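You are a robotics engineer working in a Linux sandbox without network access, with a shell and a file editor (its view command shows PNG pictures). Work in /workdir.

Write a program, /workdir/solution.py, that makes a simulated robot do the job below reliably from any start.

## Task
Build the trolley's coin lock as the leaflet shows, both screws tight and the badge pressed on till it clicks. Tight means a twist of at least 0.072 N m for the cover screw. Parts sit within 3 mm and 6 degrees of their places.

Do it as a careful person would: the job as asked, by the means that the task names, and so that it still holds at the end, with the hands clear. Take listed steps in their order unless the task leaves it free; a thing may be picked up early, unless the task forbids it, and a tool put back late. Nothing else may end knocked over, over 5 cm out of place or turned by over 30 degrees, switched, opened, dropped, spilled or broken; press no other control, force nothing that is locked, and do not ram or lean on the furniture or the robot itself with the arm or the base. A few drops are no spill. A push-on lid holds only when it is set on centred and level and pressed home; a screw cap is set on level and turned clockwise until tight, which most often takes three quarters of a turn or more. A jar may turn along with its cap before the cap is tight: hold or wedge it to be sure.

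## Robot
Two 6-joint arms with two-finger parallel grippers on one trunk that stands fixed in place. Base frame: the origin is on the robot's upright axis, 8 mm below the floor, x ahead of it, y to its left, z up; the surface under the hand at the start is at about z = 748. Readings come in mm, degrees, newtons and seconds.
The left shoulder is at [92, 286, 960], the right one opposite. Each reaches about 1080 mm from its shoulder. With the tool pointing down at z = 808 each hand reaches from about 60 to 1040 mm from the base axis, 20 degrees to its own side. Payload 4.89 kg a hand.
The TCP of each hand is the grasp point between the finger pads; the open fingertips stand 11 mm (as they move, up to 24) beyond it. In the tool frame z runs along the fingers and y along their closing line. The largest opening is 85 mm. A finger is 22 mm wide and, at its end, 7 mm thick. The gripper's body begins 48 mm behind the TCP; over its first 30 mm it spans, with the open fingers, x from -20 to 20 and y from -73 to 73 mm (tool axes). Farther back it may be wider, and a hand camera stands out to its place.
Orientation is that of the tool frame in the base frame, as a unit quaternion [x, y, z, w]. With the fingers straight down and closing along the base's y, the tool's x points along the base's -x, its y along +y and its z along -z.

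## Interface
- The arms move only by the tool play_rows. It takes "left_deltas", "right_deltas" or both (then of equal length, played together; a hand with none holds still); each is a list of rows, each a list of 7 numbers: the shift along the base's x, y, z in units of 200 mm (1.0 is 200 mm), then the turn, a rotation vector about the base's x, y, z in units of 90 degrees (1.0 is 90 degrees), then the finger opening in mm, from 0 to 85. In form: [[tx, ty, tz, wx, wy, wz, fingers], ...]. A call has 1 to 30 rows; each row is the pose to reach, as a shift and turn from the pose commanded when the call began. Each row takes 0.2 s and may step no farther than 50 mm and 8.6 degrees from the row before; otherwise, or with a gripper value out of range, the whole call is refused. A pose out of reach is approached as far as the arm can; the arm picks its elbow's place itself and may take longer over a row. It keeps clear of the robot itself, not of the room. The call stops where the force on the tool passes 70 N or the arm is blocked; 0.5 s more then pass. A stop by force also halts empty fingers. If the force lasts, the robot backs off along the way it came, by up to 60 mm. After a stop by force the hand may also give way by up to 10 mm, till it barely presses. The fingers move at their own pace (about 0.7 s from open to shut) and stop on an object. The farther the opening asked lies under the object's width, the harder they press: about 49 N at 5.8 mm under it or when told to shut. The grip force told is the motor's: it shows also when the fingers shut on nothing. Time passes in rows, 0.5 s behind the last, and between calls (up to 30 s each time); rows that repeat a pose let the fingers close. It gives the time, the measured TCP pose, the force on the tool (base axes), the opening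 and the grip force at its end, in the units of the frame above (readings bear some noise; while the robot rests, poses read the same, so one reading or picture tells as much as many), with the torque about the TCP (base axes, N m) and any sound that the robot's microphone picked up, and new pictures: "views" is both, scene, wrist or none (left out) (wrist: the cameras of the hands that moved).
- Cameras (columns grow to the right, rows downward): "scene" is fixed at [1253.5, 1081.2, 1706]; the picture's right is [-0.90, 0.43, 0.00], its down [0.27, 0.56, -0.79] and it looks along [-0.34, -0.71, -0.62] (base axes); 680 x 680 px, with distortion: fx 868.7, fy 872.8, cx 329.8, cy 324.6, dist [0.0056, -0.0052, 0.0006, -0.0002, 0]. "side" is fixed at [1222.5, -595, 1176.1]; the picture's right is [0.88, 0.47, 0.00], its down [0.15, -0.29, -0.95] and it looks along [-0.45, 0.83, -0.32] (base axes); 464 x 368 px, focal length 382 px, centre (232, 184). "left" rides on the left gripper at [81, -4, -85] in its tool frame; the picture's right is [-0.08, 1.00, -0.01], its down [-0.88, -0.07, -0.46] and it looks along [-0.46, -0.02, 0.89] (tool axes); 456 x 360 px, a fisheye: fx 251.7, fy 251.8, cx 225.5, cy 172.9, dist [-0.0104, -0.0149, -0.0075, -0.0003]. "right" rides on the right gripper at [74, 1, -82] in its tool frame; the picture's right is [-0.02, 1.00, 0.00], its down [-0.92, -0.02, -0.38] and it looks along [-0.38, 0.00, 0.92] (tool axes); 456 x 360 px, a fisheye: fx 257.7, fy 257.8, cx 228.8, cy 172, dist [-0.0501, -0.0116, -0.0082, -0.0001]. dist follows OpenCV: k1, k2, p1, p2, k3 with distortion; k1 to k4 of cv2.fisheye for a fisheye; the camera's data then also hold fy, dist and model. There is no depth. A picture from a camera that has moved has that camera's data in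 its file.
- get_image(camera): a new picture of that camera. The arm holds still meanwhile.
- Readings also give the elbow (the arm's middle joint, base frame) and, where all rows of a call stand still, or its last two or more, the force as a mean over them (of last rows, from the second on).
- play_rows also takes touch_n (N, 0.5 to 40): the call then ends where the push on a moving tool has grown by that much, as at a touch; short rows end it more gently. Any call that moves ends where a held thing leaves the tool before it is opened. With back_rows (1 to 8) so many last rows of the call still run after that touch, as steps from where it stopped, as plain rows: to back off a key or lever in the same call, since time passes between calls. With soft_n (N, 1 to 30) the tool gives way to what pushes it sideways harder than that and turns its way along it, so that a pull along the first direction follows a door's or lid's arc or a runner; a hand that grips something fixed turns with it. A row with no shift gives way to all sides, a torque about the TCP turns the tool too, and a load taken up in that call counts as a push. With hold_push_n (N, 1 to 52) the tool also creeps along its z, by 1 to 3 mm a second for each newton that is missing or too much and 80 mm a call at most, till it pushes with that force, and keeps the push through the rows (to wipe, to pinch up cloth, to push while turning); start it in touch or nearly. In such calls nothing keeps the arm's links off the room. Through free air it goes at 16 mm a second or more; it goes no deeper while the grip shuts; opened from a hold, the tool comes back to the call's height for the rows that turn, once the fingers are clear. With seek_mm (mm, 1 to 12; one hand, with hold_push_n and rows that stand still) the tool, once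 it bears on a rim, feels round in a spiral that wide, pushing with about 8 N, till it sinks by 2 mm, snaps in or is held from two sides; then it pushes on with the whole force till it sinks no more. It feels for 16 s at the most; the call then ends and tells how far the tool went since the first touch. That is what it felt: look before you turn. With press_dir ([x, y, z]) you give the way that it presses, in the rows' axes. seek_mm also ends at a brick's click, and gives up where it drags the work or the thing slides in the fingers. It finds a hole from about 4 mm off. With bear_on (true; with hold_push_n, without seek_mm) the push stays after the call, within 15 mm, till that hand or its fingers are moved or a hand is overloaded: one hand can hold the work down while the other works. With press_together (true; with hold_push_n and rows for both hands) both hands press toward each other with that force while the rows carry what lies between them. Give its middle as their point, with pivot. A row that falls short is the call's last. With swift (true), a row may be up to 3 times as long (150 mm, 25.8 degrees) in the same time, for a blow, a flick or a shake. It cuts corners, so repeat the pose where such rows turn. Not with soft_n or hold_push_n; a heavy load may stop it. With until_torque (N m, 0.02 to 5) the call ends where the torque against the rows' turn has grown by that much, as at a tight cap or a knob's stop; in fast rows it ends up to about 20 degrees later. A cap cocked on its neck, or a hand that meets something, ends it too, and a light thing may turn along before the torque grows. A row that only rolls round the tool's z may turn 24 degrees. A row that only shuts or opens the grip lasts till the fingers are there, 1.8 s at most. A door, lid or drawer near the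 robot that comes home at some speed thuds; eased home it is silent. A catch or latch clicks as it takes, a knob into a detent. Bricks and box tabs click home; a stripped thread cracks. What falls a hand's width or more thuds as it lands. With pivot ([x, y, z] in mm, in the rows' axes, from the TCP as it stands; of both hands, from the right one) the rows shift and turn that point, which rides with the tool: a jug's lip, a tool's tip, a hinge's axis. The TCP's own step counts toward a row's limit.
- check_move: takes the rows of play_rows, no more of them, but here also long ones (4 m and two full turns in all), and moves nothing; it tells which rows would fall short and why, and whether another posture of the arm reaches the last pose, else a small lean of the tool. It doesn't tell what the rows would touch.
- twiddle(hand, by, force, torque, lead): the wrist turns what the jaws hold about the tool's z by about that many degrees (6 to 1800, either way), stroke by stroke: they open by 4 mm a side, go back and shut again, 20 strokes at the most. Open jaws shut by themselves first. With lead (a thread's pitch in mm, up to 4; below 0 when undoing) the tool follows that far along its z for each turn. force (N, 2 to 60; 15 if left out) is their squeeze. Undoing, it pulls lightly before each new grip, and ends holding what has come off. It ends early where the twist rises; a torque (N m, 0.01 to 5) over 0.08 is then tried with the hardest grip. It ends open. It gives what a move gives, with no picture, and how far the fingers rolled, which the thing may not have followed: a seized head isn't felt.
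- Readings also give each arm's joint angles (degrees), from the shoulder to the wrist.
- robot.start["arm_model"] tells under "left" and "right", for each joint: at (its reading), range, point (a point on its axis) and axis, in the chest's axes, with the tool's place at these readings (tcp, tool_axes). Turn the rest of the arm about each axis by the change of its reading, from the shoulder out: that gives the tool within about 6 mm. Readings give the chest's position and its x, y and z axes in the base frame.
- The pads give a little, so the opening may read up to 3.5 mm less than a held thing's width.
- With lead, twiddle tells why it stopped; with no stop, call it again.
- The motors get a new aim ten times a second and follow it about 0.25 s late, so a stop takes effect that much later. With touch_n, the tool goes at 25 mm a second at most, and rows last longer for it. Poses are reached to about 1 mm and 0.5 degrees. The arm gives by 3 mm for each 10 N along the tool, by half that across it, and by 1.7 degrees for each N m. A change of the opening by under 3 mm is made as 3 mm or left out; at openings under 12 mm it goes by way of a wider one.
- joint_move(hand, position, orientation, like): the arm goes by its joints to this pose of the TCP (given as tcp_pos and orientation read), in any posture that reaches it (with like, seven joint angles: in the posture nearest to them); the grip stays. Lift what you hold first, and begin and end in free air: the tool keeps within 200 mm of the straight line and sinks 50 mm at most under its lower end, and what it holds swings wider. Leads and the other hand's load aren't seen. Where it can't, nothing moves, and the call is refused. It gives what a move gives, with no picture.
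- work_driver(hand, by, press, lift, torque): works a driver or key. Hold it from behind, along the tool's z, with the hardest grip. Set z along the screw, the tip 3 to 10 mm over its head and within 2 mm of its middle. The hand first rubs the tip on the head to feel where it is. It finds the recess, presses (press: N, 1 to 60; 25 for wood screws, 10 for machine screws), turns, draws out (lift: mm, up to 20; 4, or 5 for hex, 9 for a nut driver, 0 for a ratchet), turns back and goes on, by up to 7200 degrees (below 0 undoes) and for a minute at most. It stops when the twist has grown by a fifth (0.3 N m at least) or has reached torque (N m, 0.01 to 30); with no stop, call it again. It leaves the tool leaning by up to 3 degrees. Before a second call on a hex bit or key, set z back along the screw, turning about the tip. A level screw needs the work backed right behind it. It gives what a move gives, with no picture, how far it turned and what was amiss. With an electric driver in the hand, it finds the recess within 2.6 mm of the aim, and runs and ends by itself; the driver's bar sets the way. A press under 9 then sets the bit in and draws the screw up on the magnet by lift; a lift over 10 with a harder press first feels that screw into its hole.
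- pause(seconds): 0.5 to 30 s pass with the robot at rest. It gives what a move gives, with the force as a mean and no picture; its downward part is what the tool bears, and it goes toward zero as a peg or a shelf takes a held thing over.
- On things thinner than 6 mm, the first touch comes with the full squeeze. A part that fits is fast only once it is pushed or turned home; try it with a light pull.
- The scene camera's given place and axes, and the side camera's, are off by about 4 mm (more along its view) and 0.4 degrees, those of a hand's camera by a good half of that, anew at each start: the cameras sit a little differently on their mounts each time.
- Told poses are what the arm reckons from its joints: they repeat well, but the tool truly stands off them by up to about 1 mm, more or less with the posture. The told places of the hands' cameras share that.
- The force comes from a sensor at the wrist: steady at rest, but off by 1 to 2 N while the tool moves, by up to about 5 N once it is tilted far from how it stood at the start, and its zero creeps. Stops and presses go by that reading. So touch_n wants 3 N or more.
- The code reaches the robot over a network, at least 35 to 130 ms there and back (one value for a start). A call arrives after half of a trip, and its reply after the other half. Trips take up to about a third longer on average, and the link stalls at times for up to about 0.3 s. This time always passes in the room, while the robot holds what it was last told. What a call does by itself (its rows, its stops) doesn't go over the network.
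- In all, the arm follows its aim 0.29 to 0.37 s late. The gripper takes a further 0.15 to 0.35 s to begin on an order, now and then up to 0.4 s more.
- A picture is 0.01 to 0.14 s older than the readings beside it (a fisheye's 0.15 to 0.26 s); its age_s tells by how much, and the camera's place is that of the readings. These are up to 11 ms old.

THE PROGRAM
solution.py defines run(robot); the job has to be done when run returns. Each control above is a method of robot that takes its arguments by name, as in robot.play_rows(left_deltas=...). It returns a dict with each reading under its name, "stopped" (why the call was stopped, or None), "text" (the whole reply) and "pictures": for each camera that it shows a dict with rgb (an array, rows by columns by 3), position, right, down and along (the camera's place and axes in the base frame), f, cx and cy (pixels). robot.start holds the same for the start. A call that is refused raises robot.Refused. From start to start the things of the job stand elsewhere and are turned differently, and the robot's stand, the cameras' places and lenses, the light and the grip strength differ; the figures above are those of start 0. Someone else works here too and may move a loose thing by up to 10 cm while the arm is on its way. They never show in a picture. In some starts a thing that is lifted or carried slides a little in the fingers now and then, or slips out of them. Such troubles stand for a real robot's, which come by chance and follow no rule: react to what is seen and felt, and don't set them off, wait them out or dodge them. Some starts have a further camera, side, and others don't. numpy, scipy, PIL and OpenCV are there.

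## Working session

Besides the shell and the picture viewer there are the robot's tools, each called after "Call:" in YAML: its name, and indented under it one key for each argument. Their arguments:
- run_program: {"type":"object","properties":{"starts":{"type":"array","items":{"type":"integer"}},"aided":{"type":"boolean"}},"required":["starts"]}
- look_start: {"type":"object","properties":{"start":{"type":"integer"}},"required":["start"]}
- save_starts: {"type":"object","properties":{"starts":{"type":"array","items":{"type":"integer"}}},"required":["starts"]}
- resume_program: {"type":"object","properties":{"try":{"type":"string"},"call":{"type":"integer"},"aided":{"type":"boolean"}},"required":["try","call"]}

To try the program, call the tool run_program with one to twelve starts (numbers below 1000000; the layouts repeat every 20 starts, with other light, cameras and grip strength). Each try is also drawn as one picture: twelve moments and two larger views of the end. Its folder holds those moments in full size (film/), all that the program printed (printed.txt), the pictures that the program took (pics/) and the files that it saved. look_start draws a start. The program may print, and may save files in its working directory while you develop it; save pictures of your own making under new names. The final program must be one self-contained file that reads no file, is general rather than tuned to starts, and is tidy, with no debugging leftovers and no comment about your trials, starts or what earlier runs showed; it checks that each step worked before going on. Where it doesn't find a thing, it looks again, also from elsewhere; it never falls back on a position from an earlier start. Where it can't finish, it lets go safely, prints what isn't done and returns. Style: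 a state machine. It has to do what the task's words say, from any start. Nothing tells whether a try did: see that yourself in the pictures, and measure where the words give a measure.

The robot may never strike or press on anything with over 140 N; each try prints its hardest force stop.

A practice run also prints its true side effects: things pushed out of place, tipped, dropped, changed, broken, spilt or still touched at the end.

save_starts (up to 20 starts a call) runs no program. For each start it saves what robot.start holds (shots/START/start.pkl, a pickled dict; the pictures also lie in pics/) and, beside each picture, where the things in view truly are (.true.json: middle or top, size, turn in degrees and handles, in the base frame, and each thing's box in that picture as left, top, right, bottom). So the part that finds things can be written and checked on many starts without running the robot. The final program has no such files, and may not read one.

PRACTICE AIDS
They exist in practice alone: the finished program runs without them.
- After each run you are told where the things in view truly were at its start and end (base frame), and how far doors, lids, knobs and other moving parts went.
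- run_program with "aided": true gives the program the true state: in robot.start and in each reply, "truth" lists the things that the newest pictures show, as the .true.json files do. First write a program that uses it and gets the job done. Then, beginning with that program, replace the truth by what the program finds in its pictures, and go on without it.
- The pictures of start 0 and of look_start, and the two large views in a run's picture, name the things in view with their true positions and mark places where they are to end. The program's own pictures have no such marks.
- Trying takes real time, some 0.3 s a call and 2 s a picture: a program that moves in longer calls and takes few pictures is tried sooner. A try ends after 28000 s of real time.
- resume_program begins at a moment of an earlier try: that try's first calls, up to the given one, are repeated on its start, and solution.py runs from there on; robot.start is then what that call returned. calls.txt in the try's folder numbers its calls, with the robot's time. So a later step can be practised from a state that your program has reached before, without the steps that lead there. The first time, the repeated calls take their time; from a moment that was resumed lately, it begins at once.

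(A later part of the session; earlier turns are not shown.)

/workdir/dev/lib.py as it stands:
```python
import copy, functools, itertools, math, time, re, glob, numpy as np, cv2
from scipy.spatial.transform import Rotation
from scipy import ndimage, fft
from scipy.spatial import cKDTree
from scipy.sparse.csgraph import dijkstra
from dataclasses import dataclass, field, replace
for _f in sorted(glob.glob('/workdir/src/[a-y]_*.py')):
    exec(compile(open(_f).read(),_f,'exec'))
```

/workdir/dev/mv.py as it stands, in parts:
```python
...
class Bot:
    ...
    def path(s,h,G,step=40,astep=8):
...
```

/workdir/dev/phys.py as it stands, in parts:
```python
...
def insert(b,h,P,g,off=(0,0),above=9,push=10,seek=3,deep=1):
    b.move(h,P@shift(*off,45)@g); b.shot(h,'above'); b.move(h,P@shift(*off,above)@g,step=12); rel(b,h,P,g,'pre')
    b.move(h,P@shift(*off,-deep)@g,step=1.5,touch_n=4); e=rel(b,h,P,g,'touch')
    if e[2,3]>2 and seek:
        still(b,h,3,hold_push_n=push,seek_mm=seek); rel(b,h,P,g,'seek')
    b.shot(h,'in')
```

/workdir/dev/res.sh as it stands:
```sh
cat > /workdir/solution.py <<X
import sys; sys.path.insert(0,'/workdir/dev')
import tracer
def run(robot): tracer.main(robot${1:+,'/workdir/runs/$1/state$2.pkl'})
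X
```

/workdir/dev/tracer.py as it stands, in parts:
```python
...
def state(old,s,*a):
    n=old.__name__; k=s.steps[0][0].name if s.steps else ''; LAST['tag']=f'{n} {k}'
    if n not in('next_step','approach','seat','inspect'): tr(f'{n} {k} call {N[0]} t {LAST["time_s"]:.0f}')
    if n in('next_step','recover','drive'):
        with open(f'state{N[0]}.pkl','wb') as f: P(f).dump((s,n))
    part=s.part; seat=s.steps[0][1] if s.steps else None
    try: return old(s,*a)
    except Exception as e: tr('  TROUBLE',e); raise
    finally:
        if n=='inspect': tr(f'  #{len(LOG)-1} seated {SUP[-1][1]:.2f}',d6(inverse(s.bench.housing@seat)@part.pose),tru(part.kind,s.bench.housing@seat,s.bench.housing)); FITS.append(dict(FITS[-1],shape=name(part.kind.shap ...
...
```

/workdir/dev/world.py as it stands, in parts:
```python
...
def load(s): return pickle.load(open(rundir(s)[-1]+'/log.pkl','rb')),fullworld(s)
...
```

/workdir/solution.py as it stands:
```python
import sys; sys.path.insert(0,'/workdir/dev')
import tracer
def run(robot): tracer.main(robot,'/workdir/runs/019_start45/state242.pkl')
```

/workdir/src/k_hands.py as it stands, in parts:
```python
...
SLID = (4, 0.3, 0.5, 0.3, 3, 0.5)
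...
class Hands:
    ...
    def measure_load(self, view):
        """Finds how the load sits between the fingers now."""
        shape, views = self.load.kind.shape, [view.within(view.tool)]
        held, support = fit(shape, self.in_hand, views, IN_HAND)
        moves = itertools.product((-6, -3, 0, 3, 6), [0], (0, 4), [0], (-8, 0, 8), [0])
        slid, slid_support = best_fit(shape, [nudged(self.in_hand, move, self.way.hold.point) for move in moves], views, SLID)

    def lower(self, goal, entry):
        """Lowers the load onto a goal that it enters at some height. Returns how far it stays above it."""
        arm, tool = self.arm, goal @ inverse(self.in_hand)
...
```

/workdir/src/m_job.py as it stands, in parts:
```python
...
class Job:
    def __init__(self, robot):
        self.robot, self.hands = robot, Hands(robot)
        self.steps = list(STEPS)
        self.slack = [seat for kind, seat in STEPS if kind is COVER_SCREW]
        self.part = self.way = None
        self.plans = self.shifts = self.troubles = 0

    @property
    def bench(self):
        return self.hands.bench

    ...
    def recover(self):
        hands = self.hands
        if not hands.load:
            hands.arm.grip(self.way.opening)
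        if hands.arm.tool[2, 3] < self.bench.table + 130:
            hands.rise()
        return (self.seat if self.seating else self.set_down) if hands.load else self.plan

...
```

View /workdir/tmp/a.png

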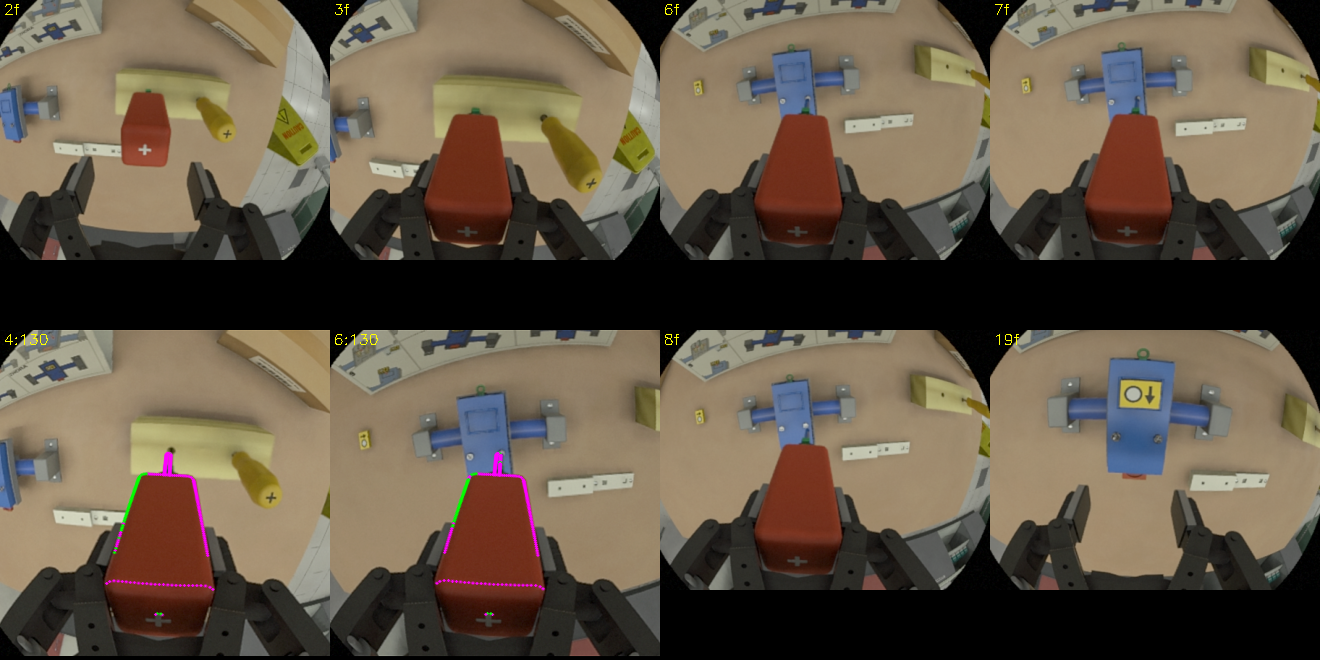

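```bash
cd /workdir && cat > dev/sub.py <<'E'
def sub(f,a,b):
    f='/workdir/'+f; s=open(f).read(); assert s.count(a)==1,(f,a,s.count(a)); open(f,'w').write(s.replace(a,b))
E
python - <<'E'
import sys; sys.path.insert(0,'dev')
from sub import sub
sub('src/m_job.py','''        self.plans = self.shifts = self.troubles = 0
        if len(self.steps) == 1 and self.slack:''','''        self.plans = self.shifts = self.troubles = 0
        return self.go_on

    def go_on(self):
        if len(self.steps) == 1 and self.slack:''')
sub('src/m_job.py','''        return (self.seat if self.seating else self.set_down) if hands.load else self.plan''','''        if hands.load and hands.load.kind is not SCREWDRIVER:
            return self.seat if self.seating else self.set_down
        return self.go_on''')
sub('src/k_hands.py','''views, SLID)
''','''views, SLID)
        if self.load.kind is SCREWDRIVER and slid_support > 0.5:
            self.in_hand = slid
''')
sub('dev/tracer.py',"if n not in('next_step','approach'","if n not in('next_step','go_on','approach'")
E
sh dev/res.sh
```

```text
(no output)
```

Call:
run_program:
  starts: [60,61,62,63,64,66]
  aided: true

```text
start 60: the program crashed; ended at 64 s after 36 calls; force stops 0; side effects: none; picture: runs/023_start60/film.png
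truly, at the start (base frame, mm): coin drawer middle [959.0, 123.0, 755.0], turned 57.0 degrees; locking slide middle [974.0, 72.0, 755.0], turned 84.0 degrees; chain anchor middle [937.0, -58.0, 755.0], turned 61.0 degrees; pawl buffer middle [827.0, 401.0, 759.0], turned 100.0 degrees; pawl middle [882.0, 110.0, 753.0], turned 105.0 degrees; pawl buffer middle [819.0, 445.0, 759.0], turned 100.0 degrees; pawl middle [724.0, 0.0, 753.0], turned 93.0 degrees; guide plate middle [834.0, -32.0, 753.0], turned 130.0 degrees; lock cover middle [695.0, 397.0, 762.0], turned 112.0 degrees; cover screw middle [844.0, 313.0, 767.0], turned 100.0 degrees; cover screw middle [835.0, 357.0, 767.0], turned 100.0 degrees; coin badge middle [912.0, 429.0, 753.0], turned 130.0 degrees; electric cross screwdriver middle [659.0, 490.0, 907.0], turned 100.0 degrees; way bar (green end pushed in: it drives in; red: o middle [664.0, 490.0, 856.0], slid to 5.0 (shut -5.0, open 5.0); leaflet middle [561.0, -4.0, 886.0], turned 105.0 degrees; cross screwdriver middle [642.0, 573.0, 849.0], turned 100.0 degrees
truly, at the end (base frame, mm): coin drawer middle [959.0, 123.0, 755.0], turned 57.0 degrees; locking slide middle [974.0, 72.0, 755.0], turned 84.0 degrees; chain anchor middle [937.0, -58.0, 755.0], turned 61.0 degrees; pawl buffer middle [827.0, 401.0, 759.0], turned 100.0 degrees; pawl middle [882.0, 110.0, 753.0], turned 105.0 degrees; pawl buffer middle [819.0, 445.0, 759.0], turned 100.0 degrees; pawl middle [724.0, 0.0, 753.0], turned 93.0 degrees; guide plate middle [834.0, -32.0, 753.0], turned 130.0 degrees; lock cover middle [695.0, 397.0, 762.0], turned 112.0 degrees; cover screw middle [844.0, 313.0, 767.0], turned 100.0 degrees; cover screw middle [835.0, 357.0, 767.0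], turned 100.0 degrees; coin badge middle [912.0, 429.0, 753.0], turned 130.0 degrees; electric cross screwdriver middle [659.0, 490.0, 907.0], turned 100.0 degrees; cross screwdriver middle [642.0, 573.0, 849.0], turned 100.0 degrees; way bar (green end pushed in: it drives in; red: o middle [664.0, 490.0, 856.0], slid to 5.0 (shut -5.0, open 5.0); stock carton middle [585.0, -382.0, 803.0], turned 100.0 degrees
truly, parts that move: way bar (green end pushed in: it drives in; red: o slides from -5 (shut) to 5 (open) mm: 5 at the start, 5 to 5 on the way, 5 at the end; electric cross screwdriver shaft turns from 0 (shut) to 360 (open) degrees: 0 at the start, 0 to 0 on the way, 0 at the end
Trouble: the left camera can't get near enough
Traceback (most recent call last):
  File "solution.py", line 3, in run
    def run(robot): tracer.main(robot)
                    ~~~~~~~~~~~^^^^^^^
  File "/workdir/dev/tracer.py", line 110, in main
    body(JOB) if body else JOB.run()
                           ~~~~~~~^^
  File "/workdir/src/m_job.py", line 22, in run
    state = state()
  File "/workdir/dev/tracer.py", line 35, in <lambda>
    old=getattr(cls,name); setattr(cls,name,functools.wraps(old)(lambda s,*a,**k:fn(old,s,*a,**k)))
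                                                                                 ~~^^^^^^^^^^^^^^
  File "/workdir/dev/tracer.py", line 93, in state
    try: return old(s,*a)
                ~~~^^^^^^
  File "/workdir/src/m_job.py", line 193, in recover
    hands.arm.grip(self.way.opening)
                   ^^^^^^^^^^^^^^^^
AttributeError: 'NoneType' object has no attribute 'opening'

start 61: the program crashed; ended at 111 s after 42 calls; force stops 0; side effects: none; picture: runs/023_start61/film.png
truly, at the start (base frame, mm): coin drawer middle [894.0, 43.0, 742.0], turned 69.0 degrees; locking slide middle [816.0, 45.0, 742.0], turned -47.0 degrees; chain anchor middle [1014.0, -37.0, 742.0], turned 74.0 degrees; pawl buffer middle [840.0, 408.0, 746.0], turned 102.0 degrees; pawl middle [937.0, -61.0, 740.0], turned -80.0 degrees; pawl buffer middle [830.0, 452.0, 746.0], turned 102.0 degrees; pawl middle [824.0, -67.0, 740.0], turned 94.0 degrees; guide plate middle [780.0, -149.0, 740.0], turned 124.0 degrees; lock cover middle [618.0, 386.0, 749.0], turned 104.0 degrees; cover screw middle [858.0, 320.0, 755.0], turned 102.0 degrees; cover screw middle [849.0, 364.0, 755.0], turned 102.0 degrees; coin badge middle [941.0, 494.0, 740.0], turned 131.0 degrees; electric cross screwdriver middle [670.0, 492.0, 894.0], turned 102.0 degrees; leaflet middle [604.0, 83.0, 874.0], turned 100.0 degrees; way bar (green end pushed in: it drives in; red: o middle [674.0, 493.0, 843.0], slid to 5.0 (shut -5.0, open 5.0); cross screwdriver middle [650.0, 575.0, 836.0], turned 102.0 degrees
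truly, at the end (base frame, mm): coin drawer middle [894.0, 43.0, 742.0], turned 69.0 degrees; locking slide middle [816.0, 45.0, 742.0], turned -47.0 degrees; chain anchor middle [1065.0, -62.0, 742.0], turned 74.0 degrees; pawl buffer middle [840.0, 408.0, 746.0], turned 102.0 degrees; pawl middle [937.0, -61.0, 740.0], turned -80.0 degrees; pawl buffer middle [830.0, 452.0, 746.0], turned 102.0 degrees; pawl middle [824.0, -67.0, 740.0], turned 94.0 degrees; guide plate middle [780.0, -149.0, 740.0], turned 124.0 degrees; lock cover middle [618.0, 386.0, 749.0], turned 104.0 degrees; cover screw middle [858.0, 320.0, 755.0], turned 102.0 degrees; cover screw middle [849.0, 364.0, 755.0], turned 102.0 degrees; coin badge middle [941.0, 494.0, 740.0], turned 131.0 degrees; electric cross screwdriver middle [670.0, 492.0, 894.0], turned 102.0 degrees; cross screwdriver middle [650.0, 575.0, 836.0], turned 102.0 degrees; way bar (green end pushed in: it drives in; red: o middle [674.0, 493.0, 843.0], slid to 5.0 (shut -5.0, open 5.0); leaflet middle [604.0, 83.0, 874.0], turned 100.0 degrees
truly, parts that move: way bar (green end pushed in: it drives in; red: o slides from -5 (shut) to 5 (open) mm: 5 at the start, 5 to 5 on the way, 5 at the end; electric cross screwdriver shaft turns from 0 (shut) to 360 (open) degrees: 0 at the start, 0 to 0 on the way, 0 at the end
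Trouble: the chain anchor can't be reached
Traceback (most recent call last):
  File "solution.py", line 3, in run
    def run(robot): tracer.main(robot)
                    ~~~~~~~~~~~^^^^^^^
  File "/workdir/dev/tracer.py", line 110, in main
    body(JOB) if body else JOB.run()
                           ~~~~~~~^^
  File "/workdir/src/m_job.py", line 22, in run
    state = state()
  File "/workdir/dev/tracer.py", line 35, in <lambda>
    old=getattr(cls,name); setattr(cls,name,functools.wraps(old)(lambda s,*a,**k:fn(old,s,*a,**k)))
                                                                                 ~~^^^^^^^^^^^^^^
  File "/workdir/dev/tracer.py", line 93, in state
    try: return old(s,*a)
                ~~~^^^^^^
  File "/workdir/src/m_job.py", line 193, in recover
    hands.arm.grip(self.way.opening)
                   ^^^^^^^^^^^^^^^^
AttributeError: 'NoneType' object has no attribute 'opening'

start 62: the program crashed; ended at 63 s after 36 calls; force stops 0; side effects: none; picture: runs/023_start62/film.png
truly, at the start (base frame, mm): coin drawer middle [884.0, 202.0, 739.0], turned 73.0 degrees; locking slide middle [801.0, -5.0, 739.0], turned -63.0 degrees; chain anchor middle [889.0, -154.0, 739.0], turned 115.0 degrees; pawl buffer middle [799.0, 437.0, 743.0], turned 104.0 degrees; pawl middle [843.0, 100.0, 737.0], turned 122.0 degrees; pawl buffer middle [788.0, 481.0, 743.0], turned 104.0 degrees; pawl middle [728.0, 54.0, 737.0], turned 81.0 degrees; guide plate middle [893.0, -37.0, 737.0], turned 137.0 degrees; lock cover middle [669.0, 401.0, 745.0], turned 114.0 degrees; cover screw middle [820.0, 350.0, 751.0], turned 104.0 degrees; cover screw middle [810.0, 393.0, 751.0], turned 104.0 degrees; coin badge middle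 [843.0, 515.0, 737.0], turned 69.0 degrees; electric cross screwdriver middle [626.0, 516.0, 891.0], turned 104.0 degrees; way bar (green end pushed in: it drives in; red: o middle [631.0, 517.0, 840.0], slid to 5.0 (shut -5.0, open 5.0); leaflet middle [527.0, 96.0, 869.0], turned 97.0 degrees; cross screwdriver middle [604.0, 598.0, 833.0], turned 104.0 degrees
truly, at the end (base frame, mm): coin drawer middle [884.0, 202.0, 739.0], turned 73.0 degrees; locking slide middle [801.0, -5.0, 739.0], turned -63.0 degrees; chain anchor middle [889.0, -154.0, 739.0], turned 115.0 degrees; pawl buffer middle [799.0, 437.0, 743.0], turned 104.0 degrees; pawl middle [843.0, 100.0, 737.0], turned 122.0 degrees; pawl buffer middle [788.0, 481.0, 743.0], turned 104.0 degrees; pawl middle [728.0, 54.0, 737.0], turned 81.0 degrees; guide plate middle [893.0, -37.0, 737.0], turned 137.0 degrees; lock cover middle [669.0, 401.0, 745.0], turned 114.0 degrees; cover screw middle [820.0, 350.0, 751.0], turned 104.0 degrees; cover screw middle [810.0, 393.0, 751.0], turned 104.0 degrees; coin badge middle [843.0, 515.0, 737.0], turned 69.0 degrees; electric cross screwdriver middle [626.0, 516.0, 891.0], turned 104.0 degrees; way bar (green end pushed in: it drives in; red: o middle [631.0, 517.0, 840.0], slid to 5.0 (shut -5.0, open 5.0); cross screwdriver middle [604.0, 598.0, 833.0], turned 104.0 degrees; electric cross screwdriver shaft middle [626.0, 516.0, 787.0], turned to 0.0 degrees (shut 0.0, open 360.0)
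truly, parts that move: way bar (green end pushed in: it drives in; red: o slides from -5 (shut) to 5 (open) mm: 5 at the start, 5 to 5 on the way, 5 at the end; electric cross screwdriver shaft turns from 0 (shut) to 360 (open) degrees: 0 at the start, 0 to 0 on the way, 0 at the end
Trouble: the screwdriver wasn't found
Traceback (most recent call last):
  File "solution.py", line 3, in run
    def run(robot): tracer.main(robot)
                    ~~~~~~~~~~~^^^^^^^
  File "/workdir/dev/tracer.py", line 110, in main
    body(JOB) if body else JOB.run()
                           ~~~~~~~^^
  File "/workdir/src/m_job.py", line 22, in run
    state = state()
  File "/workdir/dev/tracer.py", line 35, in <lambda>
    old=getattr(cls,name); setattr(cls,name,functools.wraps(old)(lambda s,*a,**k:fn(old,s,*a,**k)))
                                                                                 ~~^^^^^^^^^^^^^^
  File "/workdir/dev/tracer.py", line 93, in state
    try: return old(s,*a)
                ~~~^^^^^^
  File "/workdir/src/m_job.py", line 193, in recover
    hands.arm.grip(self.way.opening)
                   ^^^^^^^^^^^^^^^^
AttributeError: 'NoneType' object has no attribute 'opening'

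start 63: the program ran to its end; ended at 900 s after 394 calls; force stops 0; side effects: none; picture: runs/023_start63/film.png
truly, at the start (base frame, mm): coin drawer middle [1004.0, -12.0, 755.0], turned 117.0 degrees; locking slide middle [895.0, -157.0, 755.0], turned 60.0 degrees; chain anchor middle [988.0, -202.0, 755.0], turned 72.0 degrees; pawl buffer middle [892.0, 238.0, 758.0], turned 91.0 degrees; pawl middle [790.0, -108.0, 752.0], turned 105.0 degrees; pawl buffer middle [891.0, 283.0, 758.0], turned 91.0 degrees; pawl middle [861.0, -215.0, 752.0], turned 72.0 degrees; guide plate middle [799.0, -317.0, 752.0], turned 74.0 degrees; lock cover middle [649.0, 248.0, 761.0], turned 96.0 degrees; cover screw middle [894.0, 148.0, 767.0], turned 91.0 degrees; cover screw middle [893.0, 193.0, 767.0], turned 91.0 degrees; coin badge middle [976.0, 346.0, 753.0], turned 70.0 degrees; leaflet middle [594.0, -50.0, 884.0], turned 100.0 degrees; electric cross screwdriver middle [741.0, 352.0, 906.0], turned 91.0 degrees; way bar (green end pushed in: it drives in; red: o middle [746.0, 353.0, 856.0], slid to 5.0 (shut -5.0, open 5.0); stock carton middle [556.0, -428.0, 801.0], turned 37.0 degrees
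truly, at the end (base frame, mm): coin drawer middle [829.0, 36.0, 810.0], turned 91.0 degrees; locking slide middle [774.0, 36.0, 810.0], turned 91.0 degrees; chain anchor middle [730.0, 35.0, 810.0], turned 91.0 degrees; pawl middle [772.0, 23.0, 812.0], turned 91.0 degrees; pawl middle [771.0, 48.0, 812.0], turned 91.0 degrees; guide plate middle [771.0, 36.0, 823.0], turned 91.0 degrees; lock cover middle [786.0, 36.0, 821.0], turned 91.0 degrees; cover screw middle [802.0, 56.0, 819.0], turned 1.0 degrees; cover screw middle [803.0, 16.0, 819.0], turned -12.0 degrees; coin badge middle [760.0, 35.0, 837.0], turned 91.0 degrees; stock carton middle [556.0, -428.0, 801.0], turned 37.0 degrees; electric cross screwdriver middle [742.0, 352.0, 906.0], turned 92.0 degrees; stock carton middle [550.0, 486.0, 786.0], turned 116.0 degrees; cross screwdriver middle [737.0, 437.0, 848.0], turned 91.0 degrees; way bar (green end pushed in: it drives in; red: o middle [746.0, 352.0, 856.0], slid to 5.0 (shut -5.0, open 5.0)
truly, parts that move: way bar (green end pushed in: it drives in; red: o slides from -5 (shut) to 5 (open) mm: 5 at the start, 5 to 5 on the way, 5 at the end; electric cross screwdriver shaft turns from 0 (shut) to 360 (open) degrees: 0 at the start, -3798.8 to 0 on the way, -3798.8 at the end
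Trouble: what the left hand held slipped out
Trouble: the coin badge didn't go in
Trouble: the coin badge didn't go in
Trouble: the coin badge didn't go in
10 36.07442062739301 [-1.4  1.8 10.5]
20 35.87442062739308 [-4.   2.8 20.1]
35 35.57442062739301 [-8.1  4.6 34.9]
52 34.67442062739303 [-11.6   6.6  51.7]

start 64: the program ran to its end; ended at 851 s after 357 calls; force stops 0; side effects: lock badge is still touched; picture: runs/023_start64/film.png
truly, at the start (base frame, mm): coin drawer middle [767.0, -278.0, 743.0], turned 69.0 degrees; locking slide middle [825.0, -218.0, 743.0], turned 89.0 degrees; chain anchor middle [866.0, -395.0, 743.0], turned 113.0 degrees; pawl buffer middle [922.0, 145.0, 747.0], turned 84.0 degrees; pawl middle [770.0, -235.0, 741.0], turned 71.0 degrees; pawl buffer middle [927.0, 190.0, 747.0], turned 84.0 degrees; pawl middle [890.0, -172.0, 741.0], turned 114.0 degrees; guide plate middle [862.0, -300.0, 741.0], turned 130.0 degrees; lock cover middle [747.0, 190.0, 749.0], turned 51.0 degrees; cover screw middle [912.0, 56.0, 755.0], turned 84.0 degrees; cover screw middle [917.0, 100.0, 755.0], turned 84.0 degrees; coin badge middle [1022.0, 233.0, 741.0], turned 85.0 degrees; electric cross screwdriver middle [787.0, 278.0, 895.0], turned 84.0 degrees; leaflet middle [584.0, -163.0, 862.0], turned 85.0 degrees; way bar (green end pushed in: it drives in; red: o middle [792.0, 278.0, 844.0], slid to 5.0 (shut -5.0, open 5.0); stock carton middle [500.0, -533.0, 791.0], turned 82.0 degrees
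truly, at the end (base frame, mm): coin drawer middle [834.0, -47.0, 798.0], turned 83.0 degrees; locking slide middle [779.0, -40.0, 798.0], turned 84.0 degrees; chain anchor middle [735.0, -35.0, 798.0], turned 84.0 degrees; pawl buffer middle [769.0, -18.0, 799.0], turned 84.0 degrees; pawl middle [775.0, -52.0, 801.0], turned 84.0 degrees; pawl buffer middle [764.0, -60.0, 799.0], turned 84.0 degrees; pawl middle [778.0, -27.0, 801.0], turned 84.0 degrees; guide plate middle [776.0, -40.0, 811.0], turned 84.0 degrees; lock cover middle [791.0, -42.0, 809.0], turned 84.0 degrees; cover screw middle [819.0, -68.0, 823.0], turned 75.0 degrees; cover screw middle [810.0, -24.0, 808.0], turned -8.0 degrees; coin badge middle [765.0, -39.0, 827.0], turned 83.0 degrees; leaflet middle [584.0, -163.0, 862.0], turned 85.0 degrees; electric cross screwdriver middle [789.0, 275.0, 895.0], turned 157.0 degrees; way bar (green end pushed in: it drives in; red: o middle [790.0, 281.0, 844.0], slid to 5.0 (shut -5.0, open 5.0); electric cross screwdriver shaft middle [786.0, 278.0, 791.0], turned to -5098.1 degrees (shut 0.0, open 360.0)
truly, parts that move: way bar (green end pushed in: it drives in; red: o slides from -5 (shut) to 5 (open) mm: 5 at the start, 5 to 5 on the way, 5 at the end; electric cross screwdriver shaft turns from 0 (shut) to 360 (open) degrees: 0 at the start, -5098.1 to 0 on the way, -5098.1 at the end
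Trouble: the cover screw didn't go in
Trouble: row 1 steps farther than a row can; nothing moved
Trouble: the coin badge didn't go in
Trouble: the coin badge didn't go in
Trouble: the coin badge didn't go in
Trouble: the coin badge didn't go in

start 66: the program ran to its end; ended at 503 s after 196 calls; force stops 0; side effects: lock pawl0 is still touched; picture: runs/023_start66/film.png
truly, at the start (base frame, mm): coin drawer middle [976.0, -20.0, 752.0], turned 100.0 degrees; locking slide middle [988.0, -81.0, 752.0], turned 95.0 degrees; chain anchor middle [889.0, -151.0, 752.0], turned 101.0 degrees; pawl buffer middle [883.0, 292.0, 755.0], turned 93.0 degrees; pawl middle [792.0, -95.0, 749.0], turned 114.0 degrees; pawl buffer middle [881.0, 337.0, 755.0], turned 93.0 degrees; pawl middle [886.0, -192.0, 749.0], turned 89.0 degrees; guide plate middle [818.0, -187.0, 749.0], turned 115.0 degrees; lock cover middle [642.0, 224.0, 758.0], turned 114.0 degrees; cover screw middle [889.0, 202.0, 764.0], turned 93.0 degrees; cover screw middle [886.0, 247.0, 764.0], turned 93.0 degrees; coin badge middle [870.0, 390.0, 750.0], turned 74.0 degrees; electric cross screwdriver middle [728.0, 401.0, 903.0], turned 93.0 degrees; leaflet middle [598.0, -66.0, 873.0], turned 106.0 degrees; way bar (green end pushed in: it drives in; red: o middle [733.0, 401.0, 853.0], slid to 5.0 (shut -5.0, open 5.0); cross screwdriver middle [721.0, 486.0, 845.0], turned 93.0 degrees
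truly, at the end (base frame, mm): coin drawer middle [976.0, -20.0, 752.0], turned 100.0 degrees; locking slide middle [773.0, 85.0, 807.0], turned -86.0 degrees; chain anchor middle [729.0, 83.0, 807.0], turned 93.0 degrees; pawl buffer middle [759.0, 106.0, 807.0], turned 93.0 degrees; pawl middle [772.0, 90.0, 821.0], turned 90.0 degrees; pawl buffer middle [762.0, 64.0, 807.0], turned 94.0 degrees; pawl middle [775.0, 108.0, 814.0], turned 37.0 degrees; guide plate middle [818.0, -187.0, 749.0], turned 115.0 degrees; lock cover middle [642.0, 224.0, 758.0], turned 114.0 degrees; cover screw middle [889.0, 202.0, 764.0], turned 93.0 degrees; cover screw middle [886.0, 247.0, 764.0], turned 93.0 degrees; coin badge middle [870.0, 390.0, 750.0], turned 74.0 degrees; leaflet middle [598.0, -66.0, 873.0], turned 106.0 degrees; way bar (green end pushed in: it drives in; red: o middle [733.0, 401.0, 853.0], slid to 5.0 (shut -5.0, open 5.0); electric cross screwdriver shaft middle [727.0, 401.0, 799.0], turned to 0.0 degrees (shut 0.0, open 360.0); electric cross screwdriver middle [728.0, 401.0, 903.0], turned 93.0 degrees
truly, parts that move: way bar (green end pushed in: it drives in; red: o slides from -5 (shut) to 5 (open) mm: 5 at the start, 5 to 5 on the way, 5 at the end; electric cross screwdriver shaft turns from 0 (shut) to 360 (open) degrees: 0 at the start, 0 to 0 on the way, 0 at the end
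Trouble: the locking slide didn't go in
Trouble: the locking slide didn't go in
Trouble: the locking slide didn't go in
Trouble: what the right hand held slipped out
Trouble: the pawl didn't go in
Trouble: the pawl didn't go in
Trouble: the pawl didn't go in
```

```bash
cd /workdir; for s in 60 61 62; do echo == $s; cat runs/023_start$s/trace.txt; done; echo == 63; grep -v "^  w \|^  take" runs/023_start63/trace.txt | cut -c1-170
```

```text
== 60
survey chain anchor call 2 t 0
  search cover[695 398]22/0 drawer[958 125]-33/0 badge[913 431]40/0 plate[834 -32]40/0 anchor[936 -58]-30/0 slide[974  73]-5/0 pawl[882 111]15/0 pawl[724  -1]2/0
  TROUBLE the left camera can't get near enough
recover chain anchor call 36 t 64
  TROUBLE 'NoneType' object has no attribute 'opening'
END calls 36 pics 16 t 64 real 97
== 61
survey chain anchor call 2 t 0
  search cover[618 387]14/0 drawer[896  44]-21/0 badge[942 497]41/0 plate[ 780 -150]34/0 anchor[1015  -36]-16/0 slide[817  46]-137/0 pawl[937 -61]-169/0 pawl[937 -61]-169/0
  #16 housing 0.78 (-0.1,-0.2,0.8)
plan chain anchor call 38 t 94
  #17 confirm chain anchor 0.12 GONE (0.7,-3.0,0)
  search anchor[1066  -63]-16/0
plan chain anchor call 42 t 111
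  TROUBLE the chain anchor can't be reached
recover chain anchor call 42 t 111
  TROUBLE 'NoneType' object has no attribute 'opening'
END calls 42 pics 18 t 111 real 109
== 62
survey chain anchor call 2 t 0
  TROUBLE the screwdriver wasn't found
recover chain anchor call 36 t 63
  TROUBLE 'NoneType' object has no attribute 'opening'
END calls 36 pics 16 t 63 real 55
== 63
survey chain anchor call 2 t 0
  search cover[650 248]6/0 drawer[1004  -12]-153/0 badge[977 345]-20/0 plate[ 799 -317]-15/0 anchor[ 988 -201]-18/0 slide[ 895 -157]150/0 pawl[ 790 -107]15/0 pawl[ 861 -2
plan chain anchor call 38 t 97
set_down chain anchor call 48 t 121
  #20 load w16.0 0.48(-0.1,-0.1,0)(0,0,0) true(-1.0,-0.1,-0.2)y-0t0
  lower (-0.1,0.3,-0.1) F (-0.7,0.3,2.6)
plan chain anchor call 56 t 133
  SLID 66 (-0.4,-0.4,2.2) tilt 0 1
  #25 load w16.0 0.43(0.3,0,0)(0,0,0) 0.54(-1.5,0,2.6)(0,-5.6,1.0) true(-0.7,0.1,1.5)y-0t1
  lower (-0.1,0.1,1.6) F (0,0.4,0.6)
    > the right tool went since the first touch: [0.8, 0.7, 0.0]
  release (0.6,0.5,1.5) F (-0.9,-1.0,0.7)
  #26 housing 0.68 (-0.4,-0.2,1.0)
  #26 seated 0.78 (0.9,0.5,-2.6) true(1.3,0.6,-0.5)y-0t0
plan locking slide call 74 t 169
  #27 confirm locking slide 0.00 GONE (-1.7,2.1,0)
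  search slide[ 989 -135]-29/0
plan locking slide call 77 t 177
set_down locking slide call 86 t 197
  #31 load w35.8 0.53(-0.1,-0.1,0)(0,0,0.1) 0.80(-3.2,-0.1,4.1)(-0.1,-1.1,0.2) true(-0.2,0,1.2)y-1t0
  lower (-0.1,-0.1,-0.1) F (-1.3,0.5,3.1)
plan locking slide call 94 t 210
  #36 load w9.9 0.56(0,0,0)(0,0,-0.1) 0.68(-2.6,0,3.6)(0,0.5,-0.1) true(-0.9,0.6,1.3)y-0t0
  lower (0.4,0,0.5) F (0,0,1.0)
  #37 housing 0.71 (0.5,-0.5,-0.3)
  #37 seated 0.92 (0.5,0.5,-1.1) true(0.4,1.0,0.3)y-0t0
plan pawl buffer call 111 t 241
  #41 load w8.0 0.44(0.2,0,0)(0,0,0) 0.69(-3.9,-0.1,4.0)(0,-4.0,0) true(-0.4,0.1,0.3)y1t0
  lower (0.2,-0.3,4.8) F (-0.3,-0.5,1.8)
    > the left tool went since the first touch: [-1.4, -0.4, -4.4]
  release (-0.8,-0.1,0.2)(0.9,-0.5,0.3) F (1.3,-0.2,1.5)
  #42 seated 0.77 (-0.3,0.2,-0.6) true(0.1,1.0,0.3)y1t0
plan pawl buffer call 130 t 288
  #46 load w8.0 0.44(0.2,0,0)(0,0,0) 0.67(-3.9,0,4.2)(0,-3.7,0) true(-0.2,0.4,-0.4)y1t0
  #46 housing 0.73 (-0.1,-0.2,0.8)
  lower (0.3,-0.1,-0.7) F (-0.1,0.2,1.9)
  #47 housing 0.70 (0.2,0.4,-0.6)
  #47 seated 0.78 (0.2,-0.2,-1.4) true(0.3,0.1,0.1)y1t0
plan pawl call 147 t 318
  #51 load w35.8 0.68(0.1,0,0)(0,0,-0.1) true(0.3,0.5,-0.9)y-0t0
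  lower (-0.5,0.4,-0.5) F (-0.3,-0.8,2.3)
  #52 seated 0.87 (-0.4,-0.1,-1.5) true(-0.7,0.8,-0.3)y0t0
plan pawl call 165 t 356
  #56 load w35.8 0.73(0.2,0.1,0)(0,0,0) true(0.5,0.4,0.2)y-0t0
  lower (-0.4,0.1,-0.3) F (-0.8,-0.3,2.5)
  #57 seated 0.90 (-0.2,0.2,-1.6) true(-0.2,0.8,-0.8)y0t0
plan guide plate call 182 t 385
  #61 load w2.6 0.62(-0.2,0,0)(0,0,0.1) true(0.1,0.2,0)y-0t0
  #61 housing 0.65 (-0.6,0.6,0.4)
  lower (-0.3,0.5,0) F (-0.3,-0.3,2.5)
  #62 housing 0.73 (-0.2,-0.4,-0.7)
  #62 seated 0.86 (-0.5,0.4,2.6)(-0.5,1.8,0) true(-0.2,1.1,0.6)y-0t0
plan coin drawer call 199 t 416
set_down coin drawer call 210 t 445
  #66 load w28.5 0.27(0.1,-0.2,0)(0,0,-0.1) 0.89(4.1,-0.7,2.8)(0.2,2.1,-1.1) true(4.0,-0.9,2.9)y2t0
  SLID 212 (-0.2,0.6,-0.6) tilt 0 61
  SLID 213 (-0.7,-0.7,0.7) tilt 61 11
  SLID 214 (-0.2,-0.6,0) tilt 11 0
    > stopped in row 7 (left hand): the held thing left the tool
  SLID 215 (3.3,-4.8,12.2) tilt 0 8
  TROUBLE what the left hand held slipped out
recover coin drawer call 215 t 465
plan coin drawer call 217 t 469
seek_part coin drawer call 217 t 469
  search drawer[ 923 -121]-36/0
plan coin drawer call 219 t 471
set_down coin drawer call 230 t 500
  #71 load w60.8 0.75(-0.7,0,0)(-0.1,0,0.6) true(-0.4,0.9,0.1)y1t1
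  lower (-0.4,0.6,-0.1) F (-1.0,-0.2,3.2)
plan coin drawer call 238 t 512
  #76 load w28.2 0.66(-0.2,-0.1,0)(0,0,0) true(-0.3,0.2,0.2)y-0t0
  lower (-0.8,0.6,4.9) F (0.2,-0.2,0.5)
    > the right tool went since the first touch: [1.0, -0.7, -4.7]
  release (0.3,0,0) F (1.2,0.4,-0.1)
  #77 housing 0.55 (-0.1,0.4,-0.3)
  #77 seated 0.88 (0.4,-0.3,0.1) true(0.7,-0.2,0.7)y0t0
plan lock cover call 256 t 550
  #81 load w57.9 0.68(-0.1,0,0)(0,0,0.4) true(-0.5,0.9,-0.5)y-0t0
  #81 housing 0.61 (-1.4,-0.5,0.1)
  lower (0.9,-0.2,2.2) F (1.2,1.1,-0.2)
    > the left tool went since the first touch: [0.6, 0.1, -0.4]
  release (2.1,0.2,-0.7) F (-0.8,2.1,4.2)
  #82 housing 0.00 (0,0,0)
  #82 seated 0.89 (1.2,0.3,0.4) true(1.9,0.9,0.5)y0t0
plan cover screw call 275 t 608
  #86 load w9.0 0.62(-0.3,0,0)(0,0,0) 0.82(-4.0,0,4.0)(0.1,-1.0,0) true(-0.7,0.7,-0.1)y2t1
  #86 housing 0.85 (1.7,0.1,0)
  lower (0.2,-0.5,24.8)(0.2,0.2,-1.0) F (0.3,0.7,2.1)
    > the left tool went since the first touch: [-2.3, 0.9, -25.6]
  SLID 289 (0.4,-0.8,-2.4) tilt 1 1
  release (-1.7,0.2,-0.9)(-0.1,-0.2,-1.1) F (-0.3,0.5,2.3)
  #87 seated 0.69 (0.8,-0.3,-1.0) true(-0.3,0.2,0.4)y11t0
plan cover screw call 293 t 650
  #91 load w9.3 0.59(-0.3,0,0)(0,0,0) true(-0.8,1.3,-0.4)y1t1
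  lower (-0.6,-0.4,-0.8) F (-0.3,0.4,1.3)
  #92 seated 0.63 (-0.1,-1.1,-1.0) true(-0.4,0,0.4)y1t0
fetch_driver coin badge call 310 t 682
  #97 load w44.8 0.64(0.3,-0.1,0)(0.1,-0.1,-0.1) true(-0.2,0.2,-44.8)y0t1
drive coin badge call 322 t 704
  #98 load w44.8 0.72(-0.1,-0.1,0)(0.1,0,0.1) true(-0.6,0.5,-43.3)y-0t1
  #99 load w44.8 0.70(0.1,0,0)(-0.1,0,-0.3) true(-0.7,0.4,-43.8)y0t1
    > heard: click
    > turned: 0.0
    > stopped: the twist has grown
  #100 load w44.5 0.69(0.1,-0.1,0)(0,0,0) true(-1.2,0.6,-43.5)y-0t1
drive coin badge call 330 t 736
  #102 load w44.5 0.68(-0.3,0,0)(0,0,0.2) true(-1.9,0.9,-41.2)y-0t0
  #103 load w44.5 0.71(0.1,0,0)(0,0,0) true(-1.6,1.2,-41.4)y-0t0
    > heard: click
    > turned: 0.0
    > stopped: the twist has grown
  #104 load w44.2 0.67(0,-0.1,0)(0,-0.1,0.1) true(-2.5,0.8,-39.7)y-0t1
stow_driver coin badge call 338 t 766
  #106 load w44.2 0.69(0.1,0,0)(0,0,-0.1) true(-1.6,0.9,-41.5)y-0t0
  lower (0.9,0.2,1.7) F (-0.3,0.5,-1.7)
plan coin badge call 346 t 789
  #110 load w33.9 0.91(-0.4,0,0)(0,0,0) true(0.1,0.1,-0.4)y0t0
  lower (-0.3,-0.1,1.7) F (-0.2,-0.3,1.4)
    > the left tool went since the first touch: [-0.8, -0.2, 0.3]
  TROUBLE the coin badge didn't go in
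recover coin badge call 360 t 821
  #111 load w33.9 0.90(-0.1,0.2,0)(0,0,0) true(0.3,0.3,-1.2)y0t0
  lower (0.1,0.4,1.4) F (0.4,-0.1,1.4)
    > the left tool went since the first touch: [-0.8, -0.3, 0.3]
  TROUBLE the coin badge didn't go in
recover coin badge call 366 t 836
  #112 load w33.9 0.90(0,-0.1,0)(0,0,-0.1) true(0.7,0.1,-0.4)y-0t0
  lower (-0.2,0,1.6) F (0,0.2,1.3)
    > the left tool went since the first touch: [0.7, 0.6, 0.2]
  TROUBLE the coin badge didn't go in
recover coin badge call 372 t 852
  #113 load w33.9 0.90(-0.2,0.2,0)(0,0,0) true(0.4,0.9,-0.6)y0t0
  lower (0.6,0.3,1.2) F (0.4,0.4,1.4)
    > the left tool went since the first touch: [-1.1, -0.8, 0.3]
  release (-0.1,-0.1,1.3)(0.3,-1.2,0.4) F (1.5,1.4,1.3)
  #114 seated 0.95 (-0.2,-0.3,1.2) true(-0.1,-0.2,1.5)y0t0
press_badge  call 382 t 873
    > heard: snap
finish  call 393 t 894
END calls 394 pics 116 t 900 real 855
```

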